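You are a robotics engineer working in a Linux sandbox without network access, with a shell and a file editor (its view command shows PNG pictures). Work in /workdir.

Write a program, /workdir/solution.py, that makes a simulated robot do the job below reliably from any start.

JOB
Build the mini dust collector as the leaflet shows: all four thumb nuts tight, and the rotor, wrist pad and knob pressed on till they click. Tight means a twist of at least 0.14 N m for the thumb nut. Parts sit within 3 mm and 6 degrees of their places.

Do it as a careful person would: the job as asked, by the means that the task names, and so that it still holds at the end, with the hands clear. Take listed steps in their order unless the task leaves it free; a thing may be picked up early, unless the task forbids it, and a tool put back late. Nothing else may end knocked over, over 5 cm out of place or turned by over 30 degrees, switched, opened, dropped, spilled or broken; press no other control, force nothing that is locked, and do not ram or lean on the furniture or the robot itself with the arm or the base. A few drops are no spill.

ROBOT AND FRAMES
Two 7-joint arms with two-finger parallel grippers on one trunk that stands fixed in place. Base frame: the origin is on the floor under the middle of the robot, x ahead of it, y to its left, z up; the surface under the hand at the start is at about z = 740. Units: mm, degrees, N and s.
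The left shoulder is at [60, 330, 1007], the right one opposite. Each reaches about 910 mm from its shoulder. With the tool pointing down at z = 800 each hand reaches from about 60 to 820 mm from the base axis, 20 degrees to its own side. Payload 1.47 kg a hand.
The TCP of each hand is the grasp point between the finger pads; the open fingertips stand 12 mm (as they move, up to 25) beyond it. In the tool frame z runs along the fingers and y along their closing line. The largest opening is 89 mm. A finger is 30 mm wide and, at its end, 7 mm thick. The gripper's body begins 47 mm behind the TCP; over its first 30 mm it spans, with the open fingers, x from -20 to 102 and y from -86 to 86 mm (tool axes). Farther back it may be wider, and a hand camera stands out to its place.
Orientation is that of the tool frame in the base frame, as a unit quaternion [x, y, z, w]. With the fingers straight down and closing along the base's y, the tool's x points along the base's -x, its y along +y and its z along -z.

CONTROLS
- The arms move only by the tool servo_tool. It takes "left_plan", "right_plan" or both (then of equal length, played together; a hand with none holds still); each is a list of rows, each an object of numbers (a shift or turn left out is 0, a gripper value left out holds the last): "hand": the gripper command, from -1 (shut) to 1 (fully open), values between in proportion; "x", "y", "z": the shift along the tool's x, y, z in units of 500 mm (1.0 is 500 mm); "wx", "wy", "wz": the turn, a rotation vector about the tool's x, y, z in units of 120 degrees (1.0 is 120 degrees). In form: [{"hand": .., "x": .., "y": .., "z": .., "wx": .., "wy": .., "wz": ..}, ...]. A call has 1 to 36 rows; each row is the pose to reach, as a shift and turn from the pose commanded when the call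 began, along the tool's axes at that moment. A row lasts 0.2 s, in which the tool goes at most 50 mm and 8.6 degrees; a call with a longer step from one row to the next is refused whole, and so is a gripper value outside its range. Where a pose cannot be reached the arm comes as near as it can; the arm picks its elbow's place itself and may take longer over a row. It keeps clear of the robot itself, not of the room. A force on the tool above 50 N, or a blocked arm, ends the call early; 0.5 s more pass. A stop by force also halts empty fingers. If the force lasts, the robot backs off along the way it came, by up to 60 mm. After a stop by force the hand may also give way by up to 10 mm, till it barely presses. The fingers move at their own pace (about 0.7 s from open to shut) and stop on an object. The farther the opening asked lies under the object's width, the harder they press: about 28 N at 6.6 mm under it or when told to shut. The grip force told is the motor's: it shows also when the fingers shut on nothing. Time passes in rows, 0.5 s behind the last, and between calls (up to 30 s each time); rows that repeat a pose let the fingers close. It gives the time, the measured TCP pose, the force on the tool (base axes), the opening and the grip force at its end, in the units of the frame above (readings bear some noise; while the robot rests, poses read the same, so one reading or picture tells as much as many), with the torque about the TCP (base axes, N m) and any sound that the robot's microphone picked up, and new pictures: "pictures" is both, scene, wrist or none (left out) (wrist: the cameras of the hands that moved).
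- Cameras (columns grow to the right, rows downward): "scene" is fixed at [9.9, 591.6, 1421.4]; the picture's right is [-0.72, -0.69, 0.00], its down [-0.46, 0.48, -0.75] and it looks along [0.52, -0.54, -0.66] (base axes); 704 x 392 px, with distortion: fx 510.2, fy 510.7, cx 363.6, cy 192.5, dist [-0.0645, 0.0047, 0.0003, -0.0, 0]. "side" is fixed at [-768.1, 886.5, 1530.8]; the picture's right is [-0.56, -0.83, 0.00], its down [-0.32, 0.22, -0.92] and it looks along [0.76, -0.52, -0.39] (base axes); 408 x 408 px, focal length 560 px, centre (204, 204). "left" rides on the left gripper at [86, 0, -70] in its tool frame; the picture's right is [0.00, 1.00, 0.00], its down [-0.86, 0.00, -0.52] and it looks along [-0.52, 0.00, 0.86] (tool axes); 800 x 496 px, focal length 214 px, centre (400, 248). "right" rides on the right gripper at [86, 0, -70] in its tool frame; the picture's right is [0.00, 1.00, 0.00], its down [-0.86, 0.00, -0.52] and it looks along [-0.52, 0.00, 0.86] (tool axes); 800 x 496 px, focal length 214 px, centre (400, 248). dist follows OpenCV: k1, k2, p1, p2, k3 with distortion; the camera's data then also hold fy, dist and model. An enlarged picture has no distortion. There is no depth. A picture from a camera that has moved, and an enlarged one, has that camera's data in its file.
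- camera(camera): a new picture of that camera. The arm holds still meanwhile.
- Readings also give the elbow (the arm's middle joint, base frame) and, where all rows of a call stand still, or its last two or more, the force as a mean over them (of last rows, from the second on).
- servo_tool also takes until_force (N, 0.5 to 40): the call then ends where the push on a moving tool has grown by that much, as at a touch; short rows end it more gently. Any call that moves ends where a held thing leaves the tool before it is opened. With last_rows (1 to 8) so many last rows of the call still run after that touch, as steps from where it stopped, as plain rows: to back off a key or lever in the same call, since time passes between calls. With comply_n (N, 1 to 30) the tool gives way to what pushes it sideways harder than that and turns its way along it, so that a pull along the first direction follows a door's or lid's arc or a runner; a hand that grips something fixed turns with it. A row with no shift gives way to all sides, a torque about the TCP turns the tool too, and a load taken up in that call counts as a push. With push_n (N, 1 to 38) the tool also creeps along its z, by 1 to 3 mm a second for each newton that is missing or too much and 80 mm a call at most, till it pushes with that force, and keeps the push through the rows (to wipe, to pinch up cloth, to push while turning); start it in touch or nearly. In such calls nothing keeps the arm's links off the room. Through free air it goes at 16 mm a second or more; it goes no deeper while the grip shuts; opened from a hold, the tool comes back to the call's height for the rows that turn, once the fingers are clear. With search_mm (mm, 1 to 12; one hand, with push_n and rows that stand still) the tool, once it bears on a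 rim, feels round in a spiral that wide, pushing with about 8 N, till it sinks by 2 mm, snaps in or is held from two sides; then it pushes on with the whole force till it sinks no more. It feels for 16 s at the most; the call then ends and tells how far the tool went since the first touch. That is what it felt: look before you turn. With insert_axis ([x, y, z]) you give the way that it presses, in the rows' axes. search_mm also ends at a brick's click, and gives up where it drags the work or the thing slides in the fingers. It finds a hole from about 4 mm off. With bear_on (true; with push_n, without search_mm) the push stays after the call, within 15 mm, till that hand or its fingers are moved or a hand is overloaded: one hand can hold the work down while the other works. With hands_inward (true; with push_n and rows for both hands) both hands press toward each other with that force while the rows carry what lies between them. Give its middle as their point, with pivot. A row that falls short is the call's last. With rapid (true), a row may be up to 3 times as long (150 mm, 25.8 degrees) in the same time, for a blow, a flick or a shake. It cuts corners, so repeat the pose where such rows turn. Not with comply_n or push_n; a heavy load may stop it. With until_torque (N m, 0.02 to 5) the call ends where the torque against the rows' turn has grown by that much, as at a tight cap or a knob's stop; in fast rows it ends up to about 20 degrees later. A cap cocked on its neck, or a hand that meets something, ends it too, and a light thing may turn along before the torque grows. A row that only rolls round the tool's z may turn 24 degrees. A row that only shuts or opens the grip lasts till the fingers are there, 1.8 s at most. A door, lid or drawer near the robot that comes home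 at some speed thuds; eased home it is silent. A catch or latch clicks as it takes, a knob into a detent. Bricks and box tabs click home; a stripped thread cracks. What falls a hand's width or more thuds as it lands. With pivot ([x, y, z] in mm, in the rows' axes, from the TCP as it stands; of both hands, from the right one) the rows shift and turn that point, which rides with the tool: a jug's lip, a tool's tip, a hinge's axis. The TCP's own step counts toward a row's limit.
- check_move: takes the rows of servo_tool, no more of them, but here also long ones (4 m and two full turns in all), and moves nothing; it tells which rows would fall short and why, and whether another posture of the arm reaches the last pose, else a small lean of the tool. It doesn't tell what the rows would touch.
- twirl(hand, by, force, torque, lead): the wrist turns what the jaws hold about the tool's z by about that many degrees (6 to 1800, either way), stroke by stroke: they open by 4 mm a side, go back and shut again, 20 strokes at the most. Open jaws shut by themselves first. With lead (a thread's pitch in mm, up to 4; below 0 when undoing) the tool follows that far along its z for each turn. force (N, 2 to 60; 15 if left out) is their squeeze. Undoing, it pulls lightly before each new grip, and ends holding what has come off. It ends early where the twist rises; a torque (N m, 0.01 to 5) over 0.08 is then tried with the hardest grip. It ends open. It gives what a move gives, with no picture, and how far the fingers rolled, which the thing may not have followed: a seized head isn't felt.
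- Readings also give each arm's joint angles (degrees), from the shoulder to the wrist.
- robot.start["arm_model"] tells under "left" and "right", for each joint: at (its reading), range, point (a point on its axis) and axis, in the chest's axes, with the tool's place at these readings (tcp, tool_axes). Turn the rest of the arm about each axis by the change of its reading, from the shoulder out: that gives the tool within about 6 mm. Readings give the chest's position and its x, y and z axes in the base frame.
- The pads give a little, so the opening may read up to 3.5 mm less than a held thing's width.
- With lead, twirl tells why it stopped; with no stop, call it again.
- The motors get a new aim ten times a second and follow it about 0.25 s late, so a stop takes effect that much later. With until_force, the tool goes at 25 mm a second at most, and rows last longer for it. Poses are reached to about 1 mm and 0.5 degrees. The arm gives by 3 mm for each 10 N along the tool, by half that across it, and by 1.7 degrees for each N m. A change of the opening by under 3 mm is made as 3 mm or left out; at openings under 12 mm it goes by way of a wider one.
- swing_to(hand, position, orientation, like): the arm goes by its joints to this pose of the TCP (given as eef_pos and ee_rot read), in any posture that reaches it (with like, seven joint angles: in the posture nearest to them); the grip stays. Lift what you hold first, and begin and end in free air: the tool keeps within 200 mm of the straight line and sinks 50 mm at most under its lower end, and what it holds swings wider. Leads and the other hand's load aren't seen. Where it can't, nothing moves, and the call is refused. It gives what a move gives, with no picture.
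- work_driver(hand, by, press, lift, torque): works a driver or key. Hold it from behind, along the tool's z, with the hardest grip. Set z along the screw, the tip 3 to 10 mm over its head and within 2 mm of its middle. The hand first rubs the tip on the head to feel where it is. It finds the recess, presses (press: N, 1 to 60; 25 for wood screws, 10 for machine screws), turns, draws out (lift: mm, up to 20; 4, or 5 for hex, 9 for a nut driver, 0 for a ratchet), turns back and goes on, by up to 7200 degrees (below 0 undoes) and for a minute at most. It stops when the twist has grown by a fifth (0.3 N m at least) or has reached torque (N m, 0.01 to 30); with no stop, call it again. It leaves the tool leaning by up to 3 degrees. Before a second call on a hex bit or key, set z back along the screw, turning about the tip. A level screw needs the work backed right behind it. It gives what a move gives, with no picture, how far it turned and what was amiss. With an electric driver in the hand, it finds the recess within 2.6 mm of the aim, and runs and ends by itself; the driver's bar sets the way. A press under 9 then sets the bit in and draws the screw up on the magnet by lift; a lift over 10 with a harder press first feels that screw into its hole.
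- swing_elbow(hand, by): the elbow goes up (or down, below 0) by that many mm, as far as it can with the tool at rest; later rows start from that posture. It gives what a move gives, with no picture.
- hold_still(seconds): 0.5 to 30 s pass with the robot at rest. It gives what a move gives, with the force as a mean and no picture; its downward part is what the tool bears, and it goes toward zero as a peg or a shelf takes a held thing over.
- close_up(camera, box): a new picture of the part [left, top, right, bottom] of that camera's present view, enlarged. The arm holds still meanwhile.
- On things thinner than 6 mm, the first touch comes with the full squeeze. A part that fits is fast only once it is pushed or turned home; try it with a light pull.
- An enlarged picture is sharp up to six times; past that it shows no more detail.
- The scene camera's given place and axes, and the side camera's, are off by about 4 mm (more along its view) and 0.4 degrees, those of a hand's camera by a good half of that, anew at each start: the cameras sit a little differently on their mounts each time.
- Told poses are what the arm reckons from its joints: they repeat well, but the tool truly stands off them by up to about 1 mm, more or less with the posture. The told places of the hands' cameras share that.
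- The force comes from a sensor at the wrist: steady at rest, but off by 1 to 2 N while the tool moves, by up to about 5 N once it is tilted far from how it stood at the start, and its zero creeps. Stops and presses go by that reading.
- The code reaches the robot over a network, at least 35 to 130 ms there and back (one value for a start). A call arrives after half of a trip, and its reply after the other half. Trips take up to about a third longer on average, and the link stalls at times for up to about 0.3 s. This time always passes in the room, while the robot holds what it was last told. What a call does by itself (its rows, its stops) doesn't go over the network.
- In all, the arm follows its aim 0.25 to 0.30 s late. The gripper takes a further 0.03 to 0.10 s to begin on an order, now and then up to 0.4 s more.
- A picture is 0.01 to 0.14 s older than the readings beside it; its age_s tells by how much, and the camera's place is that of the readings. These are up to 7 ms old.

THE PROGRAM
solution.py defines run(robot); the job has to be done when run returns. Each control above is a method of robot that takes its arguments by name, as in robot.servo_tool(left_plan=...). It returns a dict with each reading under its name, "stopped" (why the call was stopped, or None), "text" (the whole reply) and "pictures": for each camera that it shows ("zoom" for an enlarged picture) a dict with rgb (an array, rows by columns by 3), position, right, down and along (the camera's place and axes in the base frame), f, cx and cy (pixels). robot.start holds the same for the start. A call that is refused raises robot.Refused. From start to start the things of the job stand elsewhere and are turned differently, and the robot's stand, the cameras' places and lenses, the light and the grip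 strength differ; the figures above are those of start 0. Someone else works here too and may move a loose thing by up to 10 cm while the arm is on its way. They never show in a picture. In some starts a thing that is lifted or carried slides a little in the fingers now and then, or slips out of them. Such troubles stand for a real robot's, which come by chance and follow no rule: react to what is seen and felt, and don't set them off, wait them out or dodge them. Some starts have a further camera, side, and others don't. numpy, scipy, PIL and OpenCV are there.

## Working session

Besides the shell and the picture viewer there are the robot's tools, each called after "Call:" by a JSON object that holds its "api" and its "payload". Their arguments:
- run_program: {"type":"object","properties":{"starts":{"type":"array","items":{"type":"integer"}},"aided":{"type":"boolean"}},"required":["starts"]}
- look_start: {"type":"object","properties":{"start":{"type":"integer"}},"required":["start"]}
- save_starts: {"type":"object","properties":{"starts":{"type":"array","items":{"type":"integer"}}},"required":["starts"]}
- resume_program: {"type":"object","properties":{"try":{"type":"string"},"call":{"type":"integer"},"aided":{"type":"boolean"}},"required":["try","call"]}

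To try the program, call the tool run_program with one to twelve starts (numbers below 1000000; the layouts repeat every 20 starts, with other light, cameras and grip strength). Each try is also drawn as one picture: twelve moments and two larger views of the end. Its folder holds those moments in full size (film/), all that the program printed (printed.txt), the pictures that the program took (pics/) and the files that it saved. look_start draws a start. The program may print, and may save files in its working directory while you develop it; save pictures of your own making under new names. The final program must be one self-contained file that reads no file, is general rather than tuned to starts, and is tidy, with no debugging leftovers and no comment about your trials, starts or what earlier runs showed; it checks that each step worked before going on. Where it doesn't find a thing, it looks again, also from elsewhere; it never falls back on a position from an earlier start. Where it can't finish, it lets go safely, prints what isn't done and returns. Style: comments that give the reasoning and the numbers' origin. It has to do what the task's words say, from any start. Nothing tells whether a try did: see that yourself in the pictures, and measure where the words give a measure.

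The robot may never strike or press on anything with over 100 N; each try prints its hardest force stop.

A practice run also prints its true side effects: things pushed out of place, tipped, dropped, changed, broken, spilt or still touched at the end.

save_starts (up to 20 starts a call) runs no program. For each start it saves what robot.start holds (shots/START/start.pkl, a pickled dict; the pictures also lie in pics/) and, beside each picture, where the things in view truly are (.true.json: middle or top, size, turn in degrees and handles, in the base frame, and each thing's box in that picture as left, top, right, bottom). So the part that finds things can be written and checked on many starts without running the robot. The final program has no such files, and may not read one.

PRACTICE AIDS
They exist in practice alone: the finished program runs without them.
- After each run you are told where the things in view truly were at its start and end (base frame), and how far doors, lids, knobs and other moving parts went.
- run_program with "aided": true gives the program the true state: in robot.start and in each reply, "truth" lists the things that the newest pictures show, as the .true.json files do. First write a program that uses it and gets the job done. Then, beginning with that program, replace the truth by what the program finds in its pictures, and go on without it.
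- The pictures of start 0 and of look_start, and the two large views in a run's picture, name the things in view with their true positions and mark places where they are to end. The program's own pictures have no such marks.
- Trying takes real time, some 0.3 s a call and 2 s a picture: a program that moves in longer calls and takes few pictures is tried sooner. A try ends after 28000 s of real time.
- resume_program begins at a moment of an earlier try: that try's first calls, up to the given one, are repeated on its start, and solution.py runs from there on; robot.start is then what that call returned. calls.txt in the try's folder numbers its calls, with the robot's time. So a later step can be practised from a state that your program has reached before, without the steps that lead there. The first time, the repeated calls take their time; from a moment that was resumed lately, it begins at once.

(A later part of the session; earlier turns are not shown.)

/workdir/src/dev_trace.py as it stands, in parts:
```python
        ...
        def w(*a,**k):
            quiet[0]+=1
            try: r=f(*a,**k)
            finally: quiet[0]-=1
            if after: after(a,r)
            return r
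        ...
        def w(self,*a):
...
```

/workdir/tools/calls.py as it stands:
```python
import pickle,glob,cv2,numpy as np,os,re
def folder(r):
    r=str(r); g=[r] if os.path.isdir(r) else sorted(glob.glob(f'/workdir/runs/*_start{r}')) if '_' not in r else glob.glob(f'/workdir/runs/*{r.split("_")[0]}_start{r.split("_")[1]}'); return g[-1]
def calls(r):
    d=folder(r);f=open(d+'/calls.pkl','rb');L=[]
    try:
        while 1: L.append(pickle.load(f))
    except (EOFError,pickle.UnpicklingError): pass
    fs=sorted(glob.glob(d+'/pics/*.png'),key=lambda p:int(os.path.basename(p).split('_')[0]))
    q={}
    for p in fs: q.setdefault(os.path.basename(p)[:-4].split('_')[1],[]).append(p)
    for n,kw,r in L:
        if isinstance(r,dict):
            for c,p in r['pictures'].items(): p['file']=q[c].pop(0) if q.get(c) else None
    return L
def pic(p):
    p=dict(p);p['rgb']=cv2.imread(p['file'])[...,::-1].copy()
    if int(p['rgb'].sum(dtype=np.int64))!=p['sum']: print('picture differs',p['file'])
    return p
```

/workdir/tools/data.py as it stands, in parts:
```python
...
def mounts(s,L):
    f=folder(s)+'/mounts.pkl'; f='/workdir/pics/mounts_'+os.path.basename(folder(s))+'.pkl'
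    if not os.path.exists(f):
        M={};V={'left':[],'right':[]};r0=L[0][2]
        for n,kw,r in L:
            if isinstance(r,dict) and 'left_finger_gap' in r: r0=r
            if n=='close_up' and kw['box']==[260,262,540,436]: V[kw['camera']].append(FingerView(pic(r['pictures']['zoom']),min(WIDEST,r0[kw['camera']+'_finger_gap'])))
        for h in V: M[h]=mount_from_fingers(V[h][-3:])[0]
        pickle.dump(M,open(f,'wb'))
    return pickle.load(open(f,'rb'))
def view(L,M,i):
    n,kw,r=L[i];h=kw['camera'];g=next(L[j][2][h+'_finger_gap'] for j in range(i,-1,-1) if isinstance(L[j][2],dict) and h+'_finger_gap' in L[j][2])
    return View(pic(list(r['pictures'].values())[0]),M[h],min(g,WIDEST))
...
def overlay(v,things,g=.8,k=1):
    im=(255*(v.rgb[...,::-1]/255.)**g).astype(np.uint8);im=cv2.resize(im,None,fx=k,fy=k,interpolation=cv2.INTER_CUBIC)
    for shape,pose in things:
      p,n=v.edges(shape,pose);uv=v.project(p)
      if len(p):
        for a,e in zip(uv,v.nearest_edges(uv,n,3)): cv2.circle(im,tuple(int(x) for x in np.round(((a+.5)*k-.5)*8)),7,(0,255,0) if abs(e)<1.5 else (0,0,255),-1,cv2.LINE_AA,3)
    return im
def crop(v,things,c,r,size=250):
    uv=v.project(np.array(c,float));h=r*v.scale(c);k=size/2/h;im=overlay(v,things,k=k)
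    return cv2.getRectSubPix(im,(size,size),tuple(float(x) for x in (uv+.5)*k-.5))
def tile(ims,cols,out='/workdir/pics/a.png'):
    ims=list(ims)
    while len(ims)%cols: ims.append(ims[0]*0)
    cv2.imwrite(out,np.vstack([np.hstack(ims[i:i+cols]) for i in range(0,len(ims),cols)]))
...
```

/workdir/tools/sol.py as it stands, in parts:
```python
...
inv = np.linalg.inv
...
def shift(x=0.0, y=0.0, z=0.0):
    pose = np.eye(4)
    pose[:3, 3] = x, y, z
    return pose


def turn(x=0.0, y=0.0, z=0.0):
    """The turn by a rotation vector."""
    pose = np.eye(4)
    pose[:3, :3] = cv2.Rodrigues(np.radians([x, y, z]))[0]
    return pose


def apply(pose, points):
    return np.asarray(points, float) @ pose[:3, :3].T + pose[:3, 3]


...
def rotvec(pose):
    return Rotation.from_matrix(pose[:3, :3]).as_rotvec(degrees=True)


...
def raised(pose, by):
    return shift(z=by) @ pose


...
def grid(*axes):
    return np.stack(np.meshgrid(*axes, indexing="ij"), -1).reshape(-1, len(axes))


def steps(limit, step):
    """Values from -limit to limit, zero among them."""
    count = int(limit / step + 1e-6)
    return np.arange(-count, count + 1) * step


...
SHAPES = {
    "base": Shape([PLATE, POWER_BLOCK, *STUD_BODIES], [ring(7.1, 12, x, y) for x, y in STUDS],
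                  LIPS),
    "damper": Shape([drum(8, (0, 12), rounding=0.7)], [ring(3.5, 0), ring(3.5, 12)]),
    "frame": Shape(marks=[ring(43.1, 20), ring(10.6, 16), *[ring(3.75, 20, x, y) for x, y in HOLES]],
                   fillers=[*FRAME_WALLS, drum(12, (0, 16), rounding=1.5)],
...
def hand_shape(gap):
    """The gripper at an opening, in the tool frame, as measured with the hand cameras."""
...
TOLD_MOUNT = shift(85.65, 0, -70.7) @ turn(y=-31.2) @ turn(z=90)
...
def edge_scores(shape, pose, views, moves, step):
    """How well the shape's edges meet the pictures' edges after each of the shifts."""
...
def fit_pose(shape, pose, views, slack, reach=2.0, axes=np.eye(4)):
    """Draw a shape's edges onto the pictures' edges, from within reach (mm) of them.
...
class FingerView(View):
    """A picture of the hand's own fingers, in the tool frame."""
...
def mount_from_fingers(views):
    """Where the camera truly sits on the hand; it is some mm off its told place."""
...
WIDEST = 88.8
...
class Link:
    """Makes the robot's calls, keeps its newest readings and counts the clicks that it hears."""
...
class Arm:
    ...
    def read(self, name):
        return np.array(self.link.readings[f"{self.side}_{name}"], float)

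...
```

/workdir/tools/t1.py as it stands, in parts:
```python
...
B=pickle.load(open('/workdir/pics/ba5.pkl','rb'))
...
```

Call:
{"api": "run_program", "payload": {"starts": [200,215]}}

```text
start 200: the program ran to its end; ended at 675 s after 298 calls; force stops 0; side effects: none; picture: runs/012_start200/film.png
truly, at the start (base frame, mm): collector base middle [613.0, 7.0, 767.0], turned -80.0 degrees; rubber damper middle [444.0, 369.0, 752.0], turned 126.0 degrees; rubber damper middle [478.0, 325.0, 752.0], turned 125.0 degrees; rubber damper middle [502.0, 359.0, 752.0], turned -90.0 degrees; rubber damper middle [425.0, 333.0, 746.0], turned 169.0 degrees; fan frame middle [635.0, 195.0, 756.0], turned -87.0 degrees; collector cover middle [585.0, -168.0, 780.0], turned -90.0 degrees; pleated filter middle [441.0, -397.0, 752.0], turned 5.0 degrees; grille middle [667.0, -397.0, 754.0], turned 122.0 degrees; thumb nut middle [546.0, 359.0, 754.0], turned -90.0 degrees; thumb nut middle [552.0, 297.0, 754.0], turned 31.0 degrees; thumb nut middle [590.0, 359.0, 754.0], turned -90.0 degrees; thumb nut middle [592.0, 290.0, 754.0], turned -90.0 degrees; fan rotor middle [506.0, 187.0, 760.0], turned -87.0 degrees; wrist pad middle [662.0, 380.0, 754.0], turned -174.0 degrees; speed knob middle [627.0, 335.0, 754.0], turned -90.0 degrees
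truly, at the end (base frame, mm): collector base middle [583.0, 33.0, 767.0], turned -81.0 degrees; rubber damper middle [597.0, -5.0, 756.0], turned 26.0 degrees; rubber damper middle [639.0, 83.0, 758.0], turned 120.0 degrees; rubber damper middle [558.0, 70.0, 758.0], turned -119.0 degrees; rubber damper middle [425.0, 333.0, 746.0], turned 169.0 degrees; fan frame middle [635.0, 195.0, 756.0], turned -87.0 degrees; collector cover middle [585.0, -168.0, 780.0], turned -90.0 degrees; pleated filter middle [441.0, -397.0, 752.0], turned 5.0 degrees; grille middle [667.0, -397.0, 754.0], turned 122.0 degrees; thumb nut middle [546.0, 359.0, 754.0], turned -90.0 degrees; thumb nut middle [552.0, 297.0, 754.0], turned 31.0 degrees; thumb nut middle [590.0, 359.0, 754.0], turned -90.0 degrees; thumb nut middle [592.0, 290.0, 754.0], turned -90.0 degrees; fan rotor middle [506.0, 187.0, 760.0], turned -87.0 degrees; wrist pad middle [662.0, 380.0, 754.0], turned -174.0 degrees; speed knob middle [627.0, 335.0, 754.0], turned -90.0 degrees
damper 3: it is not seen in its place
damper 3: the right arm was stopped: it fell short
damper 3: there is no way to pick it up
damper 3: the right arm was stopped: it fell short
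damper 3: the right arm was stopped: it fell short
damper 3: the right arm was stopped: it fell short
Giving up: 6 attempts at the damper 3 failed.
Not done: damper 3, damper 4, fan frame, thumb nut 1, thumb nut 2, thumb nut 3, thumb nut 4, rotor, cover, filter, grille, knob, wrist pad

start 215: the program ran to its end; ended at 725 s after 280 calls; force stops 0; side effects: none; picture: runs/012_start215/film.png
truly, at the start (base frame, mm): collector base middle [549.0, -130.0, 767.0], turned -87.0 degrees; rubber damper middle [415.0, 235.0, 752.0], turned 157.0 degrees; rubber damper middle [408.0, 192.0, 752.0], turned 171.0 degrees; rubber damper middle [452.0, 209.0, 752.0], turned -90.0 degrees; rubber damper middle [397.0, 139.0, 752.0], turned 131.0 degrees; fan frame middle [586.0, 32.0, 756.0], turned -88.0 degrees; collector cover middle [478.0, -307.0, 780.0], turned -89.0 degrees; pleated filter middle [422.0, -529.0, 752.0], turned 162.0 degrees; grille middle [591.0, -529.0, 754.0], turned 159.0 degrees; thumb nut middle [496.0, 209.0, 754.0], turned -90.0 degrees; thumb nut middle [496.0, 161.0, 754.0], turned -90.0 degrees; thumb nut middle [540.0, 209.0, 754.0], turned -90.0 degrees; thumb nut middle [538.0, 146.0, 754.0], turned 21.0 degrees; fan rotor middle [456.0, 29.0, 760.0], turned -88.0 degrees; wrist pad middle [634.0, 174.0, 754.0], turned 81.0 degrees; speed knob middle [577.0, 185.0, 754.0], turned -90.0 degrees
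truly, at the end (base frame, mm): collector base middle [457.0, -126.0, 767.0], turned -87.0 degrees; rubber damper middle [415.0, 235.0, 752.0], turned 157.0 degrees; rubber damper middle [441.0, -91.0, 792.0], turned -164.0 degrees; rubber damper middle [452.0, 209.0, 752.0], turned -90.0 degrees; rubber damper middle [397.0, 139.0, 752.0], turned 131.0 degrees; fan frame middle [586.0, 32.0, 756.0], turned -88.0 degrees; collector cover middle [478.0, -307.0, 780.0], turned -89.0 degrees; pleated filter middle [422.0, -529.0, 752.0], turned 162.0 degrees; grille middle [591.0, -529.0, 754.0], turned 159.0 degrees; thumb nut middle [496.0, 209.0, 754.0], turned -90.0 degrees; thumb nut middle [496.0, 161.0, 754.0], turned -90.0 degrees; thumb nut middle [540.0, 209.0, 754.0], turned -90.0 degrees; thumb nut middle [538.0, 146.0, 754.0], turned 21.0 degrees; fan rotor middle [456.0, 29.0, 760.0], turned -88.0 degrees; wrist pad middle [634.0, 174.0, 754.0], turned 81.0 degrees; speed knob middle [577.0, 185.0, 754.0], turned -90.0 degrees
base: the base met something on its way
base: the base met something on its way
damper 1: it is not seen in its place
damper 1: its place is out of reach
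damper 1: its place is out of reach
damper 1: its place is out of reach
damper 1: its place is out of reach
damper 1: its place is out of reach
Giving up: 6 attempts at the damper 1 failed.
Not done: damper 1, damper 2, damper 3, damper 4, fan frame, thumb nut 1, thumb nut 2, thumb nut 3, thumb nut 4, rotor, cover, filter, grille, knob, wrist pad
```

```bash
cd /workdir && cat > tools/lg.sh <<'E'
#!/bin/bash
# lg.sh START FROM TO : compact log between call numbers
d=$(ls -d /workdir/runs/*_start$1 | tail -1)
awk -v a=$2 -v b=$3 '/^#[0-9]+ /{n=substr($1,2)+0} n>=a&&n<=b' $d/log.txt | grep -v close_up | sed -E 's/ T \[[^]]*, ([-0-9.]+)\]/ Tz\1/; s/until_force=/uf/; s/, /,/g; s/ +/ /g; s/\(left hand\): |\(right hand\): //; s/ [0-9.]+s ([lr]) / \1 /' | cut -c1-${4:-170}
E
chmod +x tools/lg.sh; tools/lg.sh 200 28 62; grep -n -B8 "TROUBLE" runs/012_start200/log.txt | cut -c1-250 | sed -n 1,22p
```

```text
#28 r n7 g89 p [540.5,-310.0,1030.3] y90.0 t0.0 q93 F [-0.4,0.2,0.1] Tz0.01 gap 88.3 0.0
#29 camera right
#30 r n7 g89 p [519.8,-109.8,1029.8] y90.0 t0.0 q119 F [-0.1,0.0,0.2] Tz0.01 gap 88.3 0.0
#31 camera right
 find leaflet [860. -36. 875.]
 find cover [ 585. -168. 780.]
 find frame [636. 193. 759.]
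 find filter [ 440. -396. 750.]
 find pad [664. 379. 756.]
 find base [614. 5. 767.]
 find grille [ 667. -396. 754.]
 find rotor [506. 186. 762.]
 find nut [554. 296. 754.] [592. 358. 754.] [594. 288. 754.] [548. 358. 754.]
 find damper [502. 358. 752.] [478. 324. 752.] [426. 332. 746.] [444. 368. 752.]
 find knob [630. 334. 754.]
>> pull_base cpu16
>> scan_work right cpu16
#32 r n19 g89 p [676.6,-66.5,972.1] y-140.0 t0.1 q-4 F [-0.1,-0.1,-0.3] Tz0.0 gap 88.3 0.2
#34 r n7 g89 p [555.7,78.9,967.8] y-140.1 t0.3 q16 F [-0.2,0.4,0.2] Tz0.0 gap 88.3 0.1
 fit base [613.37 6.36 740.67] y-80.3 t0.0 d [-0.49 -0.44 0.21] [-0. 0. 0.2] s0.72 n1173
 fit base [613.35 6.36 740.73] y-80.3 t0.0 d [-0.02 -0. 0.06] [-0. 0. -0.] s0.73 n1173
>> take_hold base right cost2.2 p0 o0 open81 [555.38 -3.52 771.54] y-170.3 t180.0 cpu16
#36 r n7 g81 p [555.9,-4.1,842.2] y-170.4 t0.2 q44 F [-0.2,0.0,0.0] Tz0.0 gap 81.6 0.1
#37 r n6 uf4 p [555.4,-4.2,814.3] y-170.4 t0.2 q45 F [-0.5,-0.1,0.1] Tz0.0 gap 81.6 0.1
 fit base [613.24 7.26 740.62] y-80.4 t0.0 d [-0.11 -0.08 -0.1 ] [-0. 0. -0.1] s0.77 n430
#39 r n3 p [555.5,-1.8,814.7] y-170.2 t0.3 q45 F [-0.2,-0.1,0.1] Tz0.0 gap 81.6 0.0
#40 r n3 p [554.6,-3.1,814.7] y-170.2 t0.3 q46 F [-0.1,-0.1,0.1] Tz0.0 gap 81.6 0.1
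#41 r n3 p [556.0,-2.2,814.0] y-170.8 t0.4 q46 F [-0.3,-0.1,0.1] Tz0.0 gap 81.6 0.0
#42 r n18 uf3 p [555.5,-2.5,771.5] y-170.5 t0.2 q47 F [-0.2,0.1,-0.1] Tz0.0 gap 81.6 0.0
#43 r n2 g0 p [555.9,-2.6,771.9] y-170.4 t0.4 q47 F [-0.7,0.3,2.5] Tz0.15 gap 67.9 27.6
#44 r n8 uf10 p [523.4,22.0,769.3] y-170.5 t0.2 q52 F [-0.5,-2.2,0.4] Tz-0.14 gap 67.9 27.5
#45 r n2 g77 p [524.4,23.2,771.6] y-170.5 t0.6 q52 F [0.0,0.1,0.1] Tz0.0 gap 77.5 0.1
>> fit damper 1 cpu17
>> scan damper cpu17
#46 r n20 p [397.9,-286.5,929.3] y89.5 t0.3 q81 F [-0.3,-0.7,-0.5] Tz0.0 gap 77.5 0.0
#47 r n10 p [330.7,-450.0,1000.8] y35.7 t0.1 q105 F [0.0,0.0,0.1] Tz0.01 gap 77.5 0.1
#48 l n9 g89 p [468.2,301.7,859.8] y-59.9 t0.2 q124 F [-0.5,-0.2,0.1] Tz-0.01 gap 88.3 0.0
#50 l n5 g89 p [568.5,359.6,849.5] y-59.9 t0.2 q117 F [-0.5,-0.4,0.1] Tz0.0 gap 88.3 0.1
 locate damper [503.79 358.92 748.95] y-4.7 t0.0 moved 3.6 s0.96
 locate nut [547.71 358.98 749.36] y133.9 t0.0 moved 3.5 s0.88
 locate damper [479.8 324.92 748.88] y-1.8 t0.0 moved 3.5 s0.97
>> scan damper cpu18
#52 l n7 g89 p [487.8,311.5,843.8] y-79.8 t0.2 q103 F [-0.7,0.1,0.0] Tz0.0 gap 88.3 0.0
#54 l n5 g89 p [374.1,291.1,841.8] y-80.3 t0.0 q104 F [-0.4,-0.1,0.0] Tz0.0 gap 88.3 0.0
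 locate damper [427.25 332.6 742.88] y3.7 t0.0 moved 3.2 s1.00
 locate damper [445.87 368.89 748.79] y-4.8 t0.0 moved 3.5 s0.99
>> scan_work left cpu21
#56 l n17 g89 p [616.2,119.0,965.3] y160.1 t0.3 q5 F [-0.7,0.1,0.1] Tz0.0 gap 88.3 0.1
#58 l n7 g89 p [550.6,-57.9,965.3] y160.0 t0.2 q24 F [-0.7,0.1,0.1] Tz-0.01 gap 88.3 0.0
 fit base [582.99 31.17 743.75] y-80.6 t0.0 d [ 0.34 -0.37 5.83] [-0. -0. -0.1] s0.82 n1171
 fit base [582.99 31.17 743.81] y-80.6 t0.0 d [0. 0. 0.05] [-0. -0. -0.] s0.82 n1171
>> take_hold damper left cost1.0 p0 o0 open30 [503.79 358.92 775.54] y-171.3 t180.0 cpu22
#60 l n13 g30 p [503.6,359.2,851.3] y-171.3 t0.3 q5 F [-1.1,0.3,0.2] Tz-0.01 gap 30.5 0.0
#61 l n13 uf4 p [503.7,358.8,790.0] y-171.3 t0.5 q4 F [-0.5,0.1,0.0] Tz0.0 gap 30.5 0.1
 fit damper [504.4 359.25 749.06] y-171.4 t0.2 d [-0.4 0.34 0.11] [-0.1 -0.2 -0. ] s1.00 n98
261->> scan_work left cpu28
262-#166 275.1s l n7 g89 p [554.0, -57.8, 971.5] y159.7 t0.3 q20 F [-0.4, -0.1, -0.1] T [0.03, -0.05, -0.01] gap 88.8 0.1
263-#167 close_up left [214, 83, 442, 311]
264-#168 277.3s l n7 g89 p [619.1, 120.1, 971.8] y159.9 t0.3 q1 F [-0.6, -0.4, 0.0] T [0.07, -0.08, 0.0] gap 88.8 0.1
265-#169 close_up left [360, 82, 590, 312]
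266-   fit base [583.85  31.45 743.6 ] y-80.7 t0.0 d [-0.53 -0.65  0.03] [-0.  -0.   0.1] s0.80 n834
267-   fit base [583.85  31.45 743.6 ] y-80.7 t0.0 d [-0.  0. -0.] [-0. -0. -0.] s0.80 n834
268-   fit damper [571.14 -12.47 753.33] y129.3 t0.2 d [-0.35 -0.12 -0.27] [ 0.1  0.2 -0. ] s0.44 n153
269:!! TROUBLE inspect it is not seen in its place
--
312-#195 352.3s r n12 g89 p [525.3, 105.1, 971.6] y-140.0 t0.0 q21 F [0.1, -0.1, -0.2] T [0.02, 0.01, 0.0] gap 88.8 0.0
313-#196 close_up right [359, 89, 582, 312]
314-#197 354.5s r n7 g89 p [646.1, -39.5, 971.4] y-140.1 t0.0 q3 F [-0.7, 0.0, -0.8] T [0.0, -0.11, 0.01] gap 88.8 0.1
315-#198 close_up right [215, 89, 439, 313]
316-   fit base [583.09  32.77 740.34] y-80.6 t0.0 d [-0.75 -0.69 -3.26] [-0.   0.   0.1] s0.74 n967
317-   fit base [583.1   32.77 740.29] y-80.6 t0.0 d [ 0.    0.   -0.05] [-0.  0.  0.] s0.74 n966
318->> take_hold damper right cost5.8 p-30 o9 open28 [424.07 331.47 771.04] y4.8 t150.0 cpu81
319-#199 360.3s r n20 g28 p [458.0, 271.6, 853.7] y-17.9 t1.0 q-97 F [-0.3, 0.3, 0.0] T [-0.03, -0.04, 0.0] gap 27.6 0.0 right hand out of reach, approached as far as the arm can: row 20 (row 20: the arm is stretched; short by 11.0 mm and 3.0 degrees
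320:!! TROUBLE take_hold the right arm was stopped: it fell short
--
358-   locate damper [599.2  -10.62 756.18] y116.1 t89.8 moved 7.6 s0.88
359->> scan damper cpu130
```

```bash
cd /workdir && tools/lg.sh 200 1 14 | cut -c1-120; cd tools; python3 - <<'E'
from data import *
for s in (200,215,121,122):
    L=calls(s);M=mounts(s,L)
    for h in M:
        p=L[0][2]['pictures'][h]; a=Arm(Link(type('R',(),{'start':L[0][2]})),h)
        told=shift(*p['position']);told[:3,:3]=np.column_stack([p[k] for k in('right','down','along')]);T=inv(a.pose)@told
        print(s,h,(M[h]-TOLD_MOUNT)[:3,3],rotvec(M[h]@inv(TOLD_MOUNT)),'told',(T-TOLD_MOUNT)[:3,3],rotvec(T@inv(TOLD_MOUNT)),{k:v for k,v in p.items() if k not in('position','right','down','along','file','sum')})
E
grep -h "locate\|fit base" ../runs/012_start215/log.txt | head -12
```

```text
#1 l n20 p [344.3,367.0,1051.1] y150.3 t0.2 q-21 F [-0.2,-0.1,0.1] Tz-0.01 gap 88.8 0.0
#2 l n20 p [331.8,442.2,1006.6] y-51.8 t0.1 q107 F [-0.4,0.1,0.3] Tz-0.01 gap 88.8 0.2
#3 l n3 p [329.5,449.6,1001.6] y-36.3 t0.1 q119 F [0.0,0.1,0.3] Tz-0.01 gap 88.8 0.0
#4 r n20 p [362.2,-222.9,1024.7] y-150.1 t0.2 q-15 F [-0.3,0.2,-0.3] Tz0.01 gap 88.8 0.0
#5 r n20 p [332.7,-429.6,1004.1] y51.8 t0.2 q98 F [-0.1,0.2,0.0] Tz0.01 gap 88.8 0.0
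#6 r n3 p [330.2,-450.0,1001.1] y36.1 t0.2 q110 F [0.0,0.0,0.0] Tz0.01 gap 88.8 0.0
#7 l n2 g89 p [329.6,449.6,1001.8] y-36.4 t0.1 q119 F [0.0,0.0,-0.1] Tz-0.01 gap 88.8 0.0
#9 l n2 g45 p [329.8,450.1,1001.7] y-36.4 t0.1 q119 F [-0.1,0.0,0.3] Tz-0.01 gap 44.9 0.0
#11 l n2 g18 p [329.8,450.1,1001.6] y-36.4 t0.1 q119 F [0.0,0.2,0.1] Tz-0.01 gap 17.5 0.1
#13 r n2 g89 p [330.0,-449.8,1001.2] y36.1 t0.2 q110 F [0.0,0.3,0.2] Tz0.01 gap 88.8 0.0
200 left [-1.34 -0.69  2.38] [ 0.14 -0.02  0.07] told [-0.45  0.41  0.1 ] [ 0.09  0.1  -0.05] {'f': 213.7, 'cx': 400.0, 'cy': 248.0, 'age_s': 0.02}
200 right [ 3.97 -0.11 -0.06] [-0.11  0.19  0.05] told [-0.05 -0.03 -0.  ] [0.05 0.09 0.03] {'f': 213.7, 'cx': 400.0, 'cy': 248.0, 'age_s': 0.038}
215 left [ 1.36  0.39 -0.77] [ 0.02  0.11 -0.13] told [-0.55 -0.03  0.1 ] [0.04 0.1  0.14] {'f': 213.7, 'cx': 400.0, 'cy': 248.0, 'age_s': 0.038}
215 right [-2.61  0.27 -0.41] [ 0.15 -0.15  0.06] told [-0.35 -0.13 -0.1 ] [0.05 0.12 0.09] {'f': 213.7, 'cx': 400.0, 'cy': 248.0, 'age_s': 0.023}
121 left [ 0.29 -0.38 -5.16] [0.18 0.02 0.05] told [-0.25 -0.27  0.2 ] [ 0.04  0.1  -0.1 ] {'f': 213.7, 'cx': 400.0, 'cy': 248.0, 'age_s': 0.027}
121 right [-0.83  0.9   3.53] [-0.02  0.07 -0.03] told [-0.15 -0.2  -0.  ] [ 0.02  0.05 -0.06] {'f': 213.7, 'cx': 400.0, 'cy': 248.0, 'age_s': 0.048}
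122 left [ 3.56 -0.48  0.8 ] [-0.    0.16  0.17] told [-0.15  0.24  0.2 ] [-0.06 -0.07  0.04] {'f': 213.7, 'cx': 400.0, 'cy': 248.0, 'age_s': 0.027}
122 right [ 0.1  -0.99  0.81] [ 0.21  0.04 -0.07] told [-0.09 -0.34  0.03] [-0.18  0.02  0.01] {'f': 213.7, 'cx': 400.0, 'cy': 248.0, 'age_s': 0.045}
   fit base [ 548.72 -130.02  740.2 ] y-86.5 t0.0 d [-0.03  0.29  1.21] [-0.   0.   0.1] s0.81 n1100
   fit base [ 548.71 -130.02  740.22] y-86.5 t0.0 d [-0.   -0.    0.02] [-0.  0.  0.] s0.81 n1100
   fit base [ 548.98 -129.8   740.22] y-86.6 t0.1 d [ 0.29  0.24 -0.  ] [-0.   0.1 -0.1] s0.79 n356
   fit base [ 529.53 -126.2   740.38] y-87.0 t0.0 d [-1.02 -0.14  1.36] [ 0.   0.  -0.4] s0.78 n1170
   fit base [ 529.53 -126.21  740.4 ] y-87.0 t0.0 d [-0.   -0.01  0.02] [0. 0. 0.] s0.77 n1170
   fit base [ 529.5  -126.89  740.37] y-87.0 t0.2 d [ 0.04  0.32 -0.02] [0.  0.2 0.1] s0.81 n412
   fit base [ 527.24 -126.59  740.86] y-87.1 t0.0 d [-0.9  -0.19  0.9 ] [-0.   0.   0.1] s0.86 n1099
   fit base [ 527.24 -126.59  740.88] y-87.1 t0.0 d [0.   0.   0.02] [-0.  0.  0.] s0.86 n1099
   fit base [ 527.5  -126.21  740.66] y-87.2 t0.1 d [ 0.31  0.39 -0.22] [-0.   0.1 -0.1] s0.83 n362
   locate damper [451.97 208.69 745.79] y-4.0 t0.0 moved 1.3 s0.95
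   locate damper [414.96 235.02 745.86] y-6.8 t0.0 moved 1.4 s0.99
   locate damper [407.91 191.82 745.97] y-5.4 t0.0 moved 0.2 s0.95
```

```bash
cd /workdir/tools; python3 - <<'E'
from data import *
s=200;L=calls(s);V={'left':[],'right':[]}
for n,kw,r in L:
    if isinstance(r,dict) and 'left_finger_gap' in r: r0=r
    if n=='close_up' and kw['box']==[260,262,540,436]: V[kw['camera']].append(FingerView(pic(r['pictures']['zoom']),min(WIDEST,r0[kw['camera']+'_finger_gap'])))
shape=hand_shape(0)
for h in V:
    views=V[h];mv=grid(steps(10, 1), steps(6, 1), steps(12, 1));sc=edge_scores(shape,np.eye(4),views,mv,1)
    for i in np.argsort(-sc)[:4]:
        P,sh=fit_pose(shape,shift(*mv[i]),views,[3,3,3,.25,.25,.25],1.5);P2,sh2=fit_pose(shape,P,views,[3,3,3,.25,.25,.25],1.5);print(h,mv[i],sc[i].round(3),(inv(P)@TOLD_MOUNT-TOLD_MOUNT)[:3,3],round(sh,2),(inv(P2)@TOLD_MOUNT-TOLD_MOUNT)[:3,3])
M,sh=mount_from_fingers(V['left']);P=TOLD_MOUNT@inv(M)
tile([overlay(v,[(shape,P)],.6)[60:430,60:740] for v in V['left'][::2]],2)
E
```

```text
left [ 1  1 -2] 0.667 [-1.34 -0.69  2.38] 0.98 [-1.34 -0.56  2.38]
left [ 2  1 -3] 0.65 [-1.35 -0.69  2.38] 0.98 [-1.34 -0.56  2.38]
left [ 0  1 -2] 0.645 [-1.34 -0.69  2.38] 0.98 [-1.34 -0.57  2.38]
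left [ 3  1 -3] 0.633 [-1.35 -0.69  2.38] 0.98 [-1.34 -0.56  2.38]
right [-4  0  0] 0.714 [ 3.97 -0.11 -0.06] 1.0 [ 3.91 -0.11 -0.1 ]
right [-5  0  0] 0.712 [ 3.97 -0.11 -0.06] 1.0 [ 3.91 -0.11 -0.1 ]
right [-3  0 -1] 0.652 [ 3.97 -0.1  -0.06] 1.0 [ 3.91 -0.11 -0.1 ]
right [-4  0 -1] 0.65 [ 3.97 -0.11 -0.06] 1.0 [ 3.91 -0.11 -0.1 ]
```

View /workdir/pics/a.png

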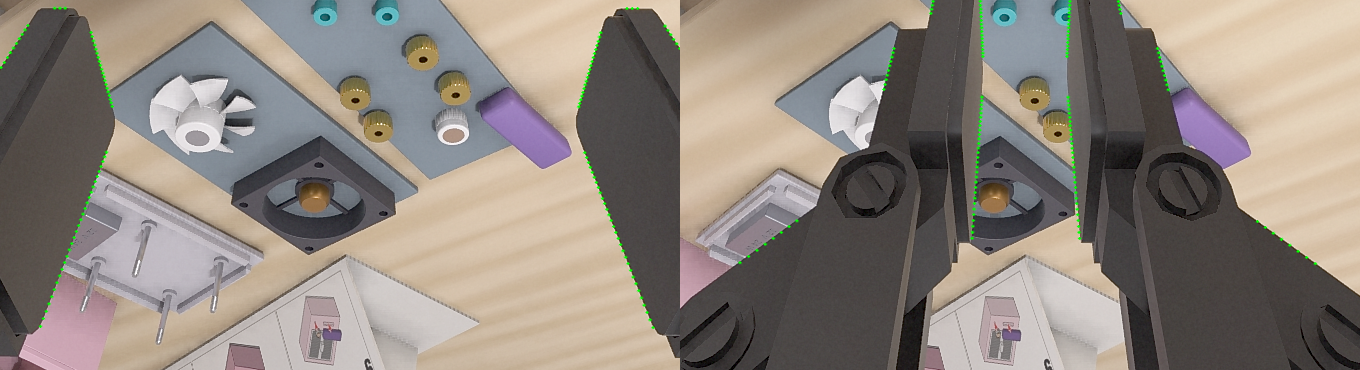

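```bash
cd /workdir/tools; cat > dr.py <<'E'
from data import *
def pose(r,h):
    P=shift(*r[h+'_eef_pos']);P[:3,:3]=Rotation.from_quat(r[h+'_ee_rot']).as_matrix();return P
s=int(sys.argv[1]);L=calls(s)
for a,b in zip(map(int,sys.argv[2::2]),map(int,sys.argv[3::2])):
  C=None
  for i in range(a,b+1):
    n,kw,r=L[i]
    if n=='close_up' and C is not None:
        p=r['pictures']['zoom'];T=shift(*p['position']);T[:3,:3]=np.column_stack([p[k] for k in('right','down','along')]);T=T@inv(TOLD_MOUNT);print('    cam',(T-C)[:3,3],rotvec(T@inv(C)))
    if n!='servo_tool': continue
    h='left' if 'left_plan' in kw else 'right';w=kw[h+'_plan'][-1];P=pose(r,h)
    d=np.array([w[k]*500 for k in'xyz'])
    if C is None or r['stopped']: C=P;print(i,'reset');continue
    dw=C[:3,:3]@d;C=C@shift(*d)@turn(*[w['w'+k]*120 for k in'xyz']);print(i,len(kw[h+'_plan']),'mv',dw.round(1),'e',(P-C)[:3,3].round(1),rotvec(P@inv(C)).round(1))
E
python3 dr.py 200 36 43 60 80; cd ..; tools/lg.sh 200 66 90 150 | grep -v "^#.* n3 "
```

```text
36 reset
37 6 mv [ -0.3   0.3 -28.1] e [-0.2 -0.4  0.2] [ 0.1  0.1 -0. ]
    cam [ 0.18 -0.15  0.15] [-0.02  0.    0.07]
39 3 mv [-0.1  1.7 -0. ] e [0.  0.3 0.6] [-0.1 -0.1  0.1]
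40 3 mv [-0.2 -0.7 -0.4] e [-0.6 -0.3  1. ] [-0.3 -0.2  0.3]
41 3 mv [ 0.7  0.6 -0.4] e [0.1 0.1 0.7] [-0.4  0.1 -0.1]
42 18 mv [ -0.7  -0.  -42.5] e [ 0.3 -0.2  0.8] [-0.3  0.2 -0.2]
43 2 mv [0. 0. 0.] e [ 0.7 -0.3  1.2] [-0.5 -0.3 -0.1]
60 reset
61 13 mv [  0.2  -0.1 -61.6] e [-0.1 -0.3  0.3] [-0.5  0.2  0. ]
    cam [ 0.64 -0.24  0.14] [-0.49  0.09 -0.04]
63 3 mv [0.6 0.5 0.3] e [ 0.8 -0.5  0.7] [-0.3  0.3 -0. ]
64 3 mv [-0.9  0.2 -0.5] e [ 0.  -0.7  0.2] [-0.1  0.4 -0.1]
65 3 mv [0.7 0.2 0.5] e [-0.4 -0.7  0.3] [-0.   0.1 -0.1]
66 6 mv [  0.5  -0.  -14.7] e [ 0.8 -0.2  0.3] [-0.4  0.4 -0. ]
67 2 mv [0. 0. 0.] e [ 0.7 -0.2  0.4] [-0.4  0.4 -0. ]
68 18 mv [  52.9 -291.6   59.8] e [ 0.2 -0.4  1.5] [-0.3 -0.1 -0.1]
    cam [ 0.58 -0.    1.26] [-0.35 -0.09 -0.14]
    cam [ 0.57 -0.1   1.25] [-0.35 -0.09 -0.14]
71 2 mv [ 2.1  0.2 -8.9] e [ 0.5 -0.7  0.6] [-0.3  0.4 -0.2]
72 3 mv [-0.1  0.5  1. ] e [ 0.7 -0.2  1.3] [-0.3  0.2 -0.3]
73 3 mv [-0.2 -0.5 -0.7] e [ 0.5 -0.   0.9] [-0.3 -0.   0.2]
74 8 mv [-0.  0. -7.] e [ 0.6 -0.2  1.3] [-0.3 -0.   0.2]
75 9 mv [  0.1  -0.  -17.8] e [ 0.5 -0.3  0.8] [-0.2 -0.  -0.1]
    cam [ 0.89 -0.2   0.69] [-0.34  0.05 -0.2 ]
77 2 mv [0. 0. 0.] e [ 0.6 -0.4  1. ] [-0.2 -0.  -0.1]
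78 9 mv [ 58.2  50.4 169.2] e [0.4 0.6 1.2] [-0.2  0.2 -0.1]
    cam [1.05 0.77 0.93] [-0.36  0.21 -0.08]
80 7 mv [ -64.1 -177.3   -1. ] e [ 0.6 -0.2  1.9] [-0.2  0.4 -0.1]
#66 l n6 uf3 p [505.5,359.8,775.7] y-171.3 t0.5 q4 F [-0.6,0.0,0.3] Tz-0.01 gap 30.5 0.1
#67 l n2 g13 p [505.4,359.8,775.8] y-171.3 t0.5 q4 F [-0.6,-0.1,0.4] Tz-0.01 gap 14.4 6.5
>> set_in left damper 1 cpu22
#68 l n18 p [557.8,68.0,836.6] y159.3 t0.5 q12 F [-0.9,0.2,-0.3] Tz-0.01 gap 14.4 5.7
>> measure_hold left cpu22
 fit damper [556.54 69.15 809.33] y159.3 t0.8 d [-1.05 -0.08 0.31] [0.1 0.4 0. ] s0.79 n63
<< hold damper [-2.04 -0.09 27.05] [-0.1 -0.4 -0. ] foot on work [-41.52 -20.36 65.73]
 fit base [583.72 31.55 743.75] y-80.6 t0.0 d [ 0.73 0.38 -0.05] [-0. -0. -0.] s0.76 n225
#71 l n2 uf4 p [560.2,67.8,826.8] y159.3 t0.7 q12 F [-0.2,-0.1,0.0] Tz-0.02 gap 14.4 6.3
#74 l n8 uf3 p [560.0,68.4,820.8] y159.8 t0.2 q12 F [-0.5,0.2,0.3] Tz-0.01 gap 14.4 5.9
#75 l n9 uf3 p [560.1,68.2,802.5] y159.0 t0.5 q12 F [-0.7,-0.1,0.0] Tz-0.01 gap 15.6 9.0
>> measure_hold left cpu22
 fit damper [558.47 69.08 775.47] y159.0 t0.3 d [ 0.13 0.06 -0.09] [ 0.2 -0.1 0. ] s0.99 n82
<< hold damper [-1.92 -0.06 26.96] [-0.3 -0.3 -0. ] foot on work [-41.14 -19.16 31.8 ]
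#77 l n2 g30 p [560.2,68.1,802.7] y159.0 t0.5 q12 F [-0.7,-0.1,-0.1] Tz-0.01 gap 30.5 0.1
>> inspect left damper 1 damper cpu22
>> scan_work left cpu22
#78 l n9 g89 p [618.2,119.5,972.1] y160.0 t0.2 q4 F [-0.5,-0.2,0.2] Tz-0.01 gap 88.8 0.2
#80 l n7 g89 p [554.3,-58.6,971.8] y160.0 t0.3 q22 F [-0.6,-0.4,-0.2] Tz-0.02 gap 88.8 0.0
 fit base [583.03 30.93 743.95] y-80.6 t0.0 d [-0.7 -0.62 0.19] [-0. -0. 0.] s0.83 n1059
 fit base [583.03 30.93 743.96] y-80.6 t0.0 d [ 0. -0. 0.01] [-0. -0. -0.] s0.83 n1059
 fit damper [557.66 68.68 755.7 ] y159.4 t0.2 d [0.35 0.18 0.74] [0.1 0.1 0. ] s1.00 n160
<< inspect -0.262
>> fit damper 2 cpu23
>> take_hold damper left cost1.0 p0 o0 open30 [479.8 324.92 775.47] y165.4 t180.0 cpu24
#82 l n12 g30 p [478.9,324.6,851.9] y165.4 t0.3 q-14 F [-0.6,-0.2,0.1] Tz-0.01 gap 29.5 0.0
#83 l n13 uf4 p [480.3,325.0,789.9] y165.4 t0.2 q-14 F [-0.4,-0.3,0.3] Tz-0.01 gap 29.5 0.0
 fit damper [480.2 325.02 748.94] y165.4 t0.1 d [0.39 0.11 0.06] [-0.1 -0.1 -0. ] s1.00 n98
#85 l n6 uf3 p [479.9,325.1,775.8] y165.4 t0.2 q-14 F [-0.4,-0.4,0.0] Tz-0.01 gap 29.5 0.1
#86 l n2 g13 p [479.7,325.1,775.7] y165.4 t0.2 q-14 F [-0.7,-0.4,0.0] Tz-0.01 gap 14.4 6.9
>> set_in left damper 2 cpu25
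#87 l n18 p [638.5,81.8,835.4] y159.3 t0.3 q6 F [-0.8,-0.1,0.1] Tz-0.01 gap 14.4 6.5
>> measure_hold left cpu25
 fit damper [638.39 82.36 808.57] y159.3 t0.3 d [-1.01 -0.12 0.16] [-0.1 0.2 -0. ] s0.76 n63
<< hold damper [-0.58 -0.11 26.93] [ 0.1 -0.2 0. ] foot on work [-41.53 62.45 64.51]
 fit base [583.61 31.31 743.91] y-80.5 t0.0 d [ 0.59 0.38 -0.05] [-0. -0. 0.1] s0.83 n298
#90 l n2 uf4 p [640.6,81.6,827.9] y159.7 t0.5 q6 F [-0.6,-0.4,0.4] Tz-0.02 gap 14.4 7.2
```

```bash
cd /workdir/tools; python3 - <<'E'
from data import *
def pose(r,h):
    P=shift(*r[h+'_eef_pos']);P[:3,:3]=Rotation.from_quat(r[h+'_ee_rot']).as_matrix();return P
for s in(200,215,121,122,124):
  L=calls(s)
  for H in('left','right'):
    A=[];B=[]
    for n,kw,r in L:
        if isinstance(r,dict) and 'left_eef_pos' in r: r0=r
        if n in('close_up','camera') and kw['camera']==H:
            p=list(r['pictures'].values())[0];T=shift(*p['position']);T[:3,:3]=Rotation.from_matrix(np.column_stack([p[k] for k in('right','down','along')])).as_matrix();T=T@inv(TOLD_MOUNT);P=pose(r0,H)
            A.append(np.hstack([np.eye(3),P[:3,:2]]));B.append((T-P)[:3,3])
    A=np.vstack(A);B=np.concatenate(B);x=np.linalg.lstsq(A,B,rcond=None)[0];print(s,H,'base',x[:3],'tool',x[3:],'res',(B-A@x).reshape(-1,3).std(0),'raw',B.reshape(-1,3).std(0))
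print(L[0][2]['chest position'],L[0][2]['chest axes'])
E
```

```text
200 left base [ 0.34  0.27 -0.13] tool [0.16 0.07] res [0.19 0.18 0.18] raw [0.22 0.21 0.19]
200 right base [ 0.13 -0.   -0.04] tool [0.1  0.06] res [0.18 0.16 0.25] raw [0.19 0.19 0.25]
215 left base [ 0.43 -0.2  -0.12] tool [ 0.08 -0.08] res [0.16 0.2  0.19] raw [0.19 0.2  0.19]
215 right base [ 0.14 -0.19 -0.08] tool [ 0.06 -0.1 ] res [0.15 0.22 0.19] raw [0.15 0.24 0.19]
121 left base [ 0.22 -0.26 -0.42] tool [0.37 0.09] res [0.16 0.16 0.14] raw [0.2  0.15 0.14]
121 right base [ 0.21 -0.22 -0.23] tool [0.   0.23] res [0.14 0.14 0.13] raw [0.15 0.16 0.13]
122 left base [ 0.44  0.18 -0.32] tool [ 0.14 -0.1 ] res [0.13 0.14 0.2 ] raw [0.16 0.17 0.2 ]
122 right base [ 0.21  0.11 -0.13] tool [ 0.16 -0.13] res [0.1  0.12 0.27] raw [0.1  0.21 0.27]
124 left base [ 0.04 -0.21 -0.44] tool [0.41 0.17] res [0.13 0.13 0.11] raw [0.2  0.13 0.11]
124 right base [ 0.11  0.17 -0.16] tool [ 0.32 -0.02] res [0.14 0.17 0.17] raw [0.18 0.18 0.17]
[0.1, 0.0, 1007.1] [[1.0, 0.0, 0.0], [0.0, 1.0, 0.0], [0.0, 0.0, 1.0]]
```

```bash
cd /workdir; grep -n -B3 "TROUBLE" runs/012_start215/log.txt | cut -c1-260 | sed -n 1,10p; n=$(grep -n "set_in" runs/012_start215/log.txt | head -1 | cut -d: -f1); sed -n "$((n-2)),$((n+32))p" runs/012_start215/log.txt | grep -v "close_up\| n3 " | cut -c1-200
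```

```text
61-#43 83.8s r n2 g0 p [489.9, -133.0, 772.0] y-176.7 t0.3 q28 F [-1.6, -1.2, 2.5] T [-0.45, -0.07, 0.0] gap 67.8 27.6
62-#44 85.6s r n17 until_force=10 p [469.6, -129.3, 771.1] y-176.7 t0.5 q29 F [-5.2, 1.2, 2.7] T [-0.6, 0.02, -0.27] gap 67.8 28.1 STOP row 6 (right hand): touch
63-#45 87.3s r n2 g77 p [469.9, -129.7, 771.0] y-176.8 t0.5 q29 F [-0.2, 0.3, 0.2] T [-0.04, -0.04, -0.01] gap 77.4 0.2
64:!! TROUBLE pull_base the base met something on its way
--
108-#72 160.7s l n2 g0 p [471.2, -129.8, 771.5] y-177.3 t0.2 q74 F [-0.7, 1.9, 2.1] T [0.32, -0.09, -0.01] gap 67.8 28.0
109-#73 161.9s l n13 until_force=10 p [468.0, -129.2, 771.4] y-177.3 t0.5 q75 F [-1.9, 1.8, 0.1] T [-0.22, -0.18, 0.13] gap 67.8 27.8 STOP row 3 (left hand): touch
110-#74 163.1s l n2 g77 p [469.5, -129.7, 771.6] y-177.3 t0.3 q75 F [-0.1, 0.0, 0.0] T [0.0, 0.0, 0.0] gap 77.4 0.1
111:!! TROUBLE pull_base the base met something on its way
--
#124 297.5s l n6 until_force=3 p [408.2, 191.8, 772.5] y131.9 t0.0 q-33 F [0.0, 0.1, 0.1] T [-0.01, 0.01, -0.01] gap 29.4 0.1
#125 298.7s l n2 g13 p [408.2, 191.8, 772.5] y131.9 t0.0 q-33 F [0.1, 0.1, 0.1] T [-0.02, 0.02, -0.01] gap 14.7 5.0
>> set_in left damper 1  cpu117
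#126 302.8s l n17 p [435.5, -86.1, 832.3] y137.2 t0.2 q-5 F [0.0, 0.2, -0.2] T [-0.04, 0.01, 0.0] gap 14.7 4.3
>> measure_hold left cpu117
   fit damper [435.26 -85.43 806.03] y137.2 t0.1 d [-1.08 -0.18  0.19] [0. 0. 0.] s0.74 n83
   fit damper [431.04 -81.75 801.15] y137.2 t2.9 d [-0.45 -0.01  0.58] [-0.   1.1  0. ] s0.75 n84
<< hold damper [-6.63 -0.01 31.46] [ 0.   2.9 -0. ] foot on work [-45.57 -24.93  60.64]
   fit base [ 457.27 -126.31  740.03] y-87.6 t0.0 d [-0.25 -0.37 -0.2 ] [-0.  -0.  -0.1] s0.88 n174
#129 304.2s l n2 until_force=4 p [439.9, -89.5, 830.1] y137.6 t3.2 q-6 F [-0.1, 0.1, 0.0] T [-0.02, -0.01, -0.01] gap 14.7 4.5
#130 306.4s l n8 until_force=3 p [439.7, -89.2, 822.0] y137.6 t3.2 q-6 F [0.1, 0.0, 0.0] T [-0.01, 0.01, -0.01] gap 14.7 4.7
#131 307.8s l n10 until_force=3 p [439.8, -89.7, 819.5] y137.6 t3.2 q-6 F [0.0, 0.1, 0.1] T [-0.01, 0.01, -0.01] gap 14.4 4.8 STOP row 4 (left hand): touch
#132 310.7s l n8 until_force=6 p [439.6, -89.2, 814.2] y137.6 t3.2 q-6 F [0.2, -0.1, 0.9] T [-0.03, 0.02, -0.01] gap 14.1 4.0 STOP row 8 (left hand): the held thing left the tool
>> measure_hold left cpu118
   fit damper [437.86 -87.8  782.68] y137.6 t1.6 d [ 1.68  0.04 -0.28] [0.1 1.3 0. ] s0.48 n65
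   fit damper [433.52 -83.87 776.08] y137.6 t20.1 d [ 0.12  0.03 -0.15] [-0.1 -0.4 -0. ] s0.88 n71
<< hold damper [-11.03   0.03  37.43] [ 0.1 23.3 -0. ] foot on work [-43.99 -22.55  36.19]
#134 312.1s l n2 g28 p [439.6, -89.2, 814.2] y137.6 t3.2 q-6 F [0.1, 0.0, 0.2] T [0.0, 0.03, -0.01] gap 28.2 0.1
>> inspect left damper 1 damper cpu118
>> scan_work left cpu118
#135 314.7s l n8 g89 p [519.8, -55.7, 968.5] y139.9 t0.1 q-8 F [0.1, -0.1, 0.2] T [-0.01, 0.02, -0.01] gap 88.3 0.0
#137 316.9s l n7 g89 p [397.8, -201.0, 967.2] y140.1 t0.0 q10 F [0.2, 0.0, 0.0] T [-0.01, 0.04, -0.01] gap 88.3 0.0
   fit base [ 457.7  -126.09  740.22] y-87.5 t0.0 d [0.43 0.22 0.19] [-0.   0.   0.1] s0.76 n1052
   fit base [ 457.7  -126.09  740.22] y-87.5 t0.0 d [ 0. -0.  0.] [-0.  0. -0.] s0.76 n1052
   fit damper [435.63 -85.49 789.94] y137.5 t0.5 d [-1.07  0.21 -0.29] [ 0.2 -0.4  0. ] s0.41 n196
!! TROUBLE inspect it is not seen in its place
>> free_hands cpu118
>> take_stock  cpu118
#139 322.2s l n20 g89 p [495.4, 200.6, 1013.0] y-131.6 t0.2 q69 F [-0.2, 0.2, 0.1] T [-0.04, -0.01, -0.01] gap 88.3 0.0
#140 324.8s l n10 g89 p [541.0, 390.3, 1030.8] y-89.9 t0.0 q82 F [-0.1, 0.2, 0.1] T [-0.03, 0.0, -0.01] gap 88.3 0.0
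```

```bash
cd /workdir/tools; cat > sf.py <<'E'
"""sf.py START:CALL[:k] ... : overlay of the k-th logged fit after that picture call"""
from data import *
ims=[];size=int(os.environ.get('S',340))
for a in sys.argv[1:]:
    s,i,*k=a.split(':');i=int(i);k=int(k[0]) if k else 0;L=calls(s);M=mounts(s,L);v=view(L,M,i);ls=open(folder(s)+'/log.txt').read().split('\n')
    j=next(j for j,l in enumerate(ls) if l.startswith(f'#{i} '))
    cs=[l.split() for l in ls[:j] if l.startswith('CORR '+L[i][1]['camera'])]
    if cs: v.pose=raised(v.pose,float(cs[-1][2]));v.tool=raised(v.tool,float(cs[-1][2]));v.blockers=[(v.blockers[0][0],v.tool)]
    l=[l for l in ls[j:] if l.startswith(('   fit','   locate'))][k];kind=l.split()[1];n=[float(x) for x in re.findall(r'-?\d+\.?\d*',l)]
    P=shift(*n[:3])@turn(z=n[3])
    if ' R[' in l: P[:3,:3]=turn(*n[-3:])[:3,:3]
    sh=SHAPES[kind];ims.append(crop(v,[(sh,P)],apply(P,sh.middle),sh.radius*float(os.environ.get('R',1.3))+8,size))
tile(ims,min(len(ims),4))
E
grep -n "measure_hold" -A1 ../runs/012_start200/log.txt | grep close_up | head -3; python3 sf.py 215:127 200:69 200:76 200:169:2
```

```text
102-#69 close_up left [360, 254, 443, 336]
113-#76 close_up left [360, 255, 442, 337]
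138-#88 close_up left [360, 252, 443, 334]
```

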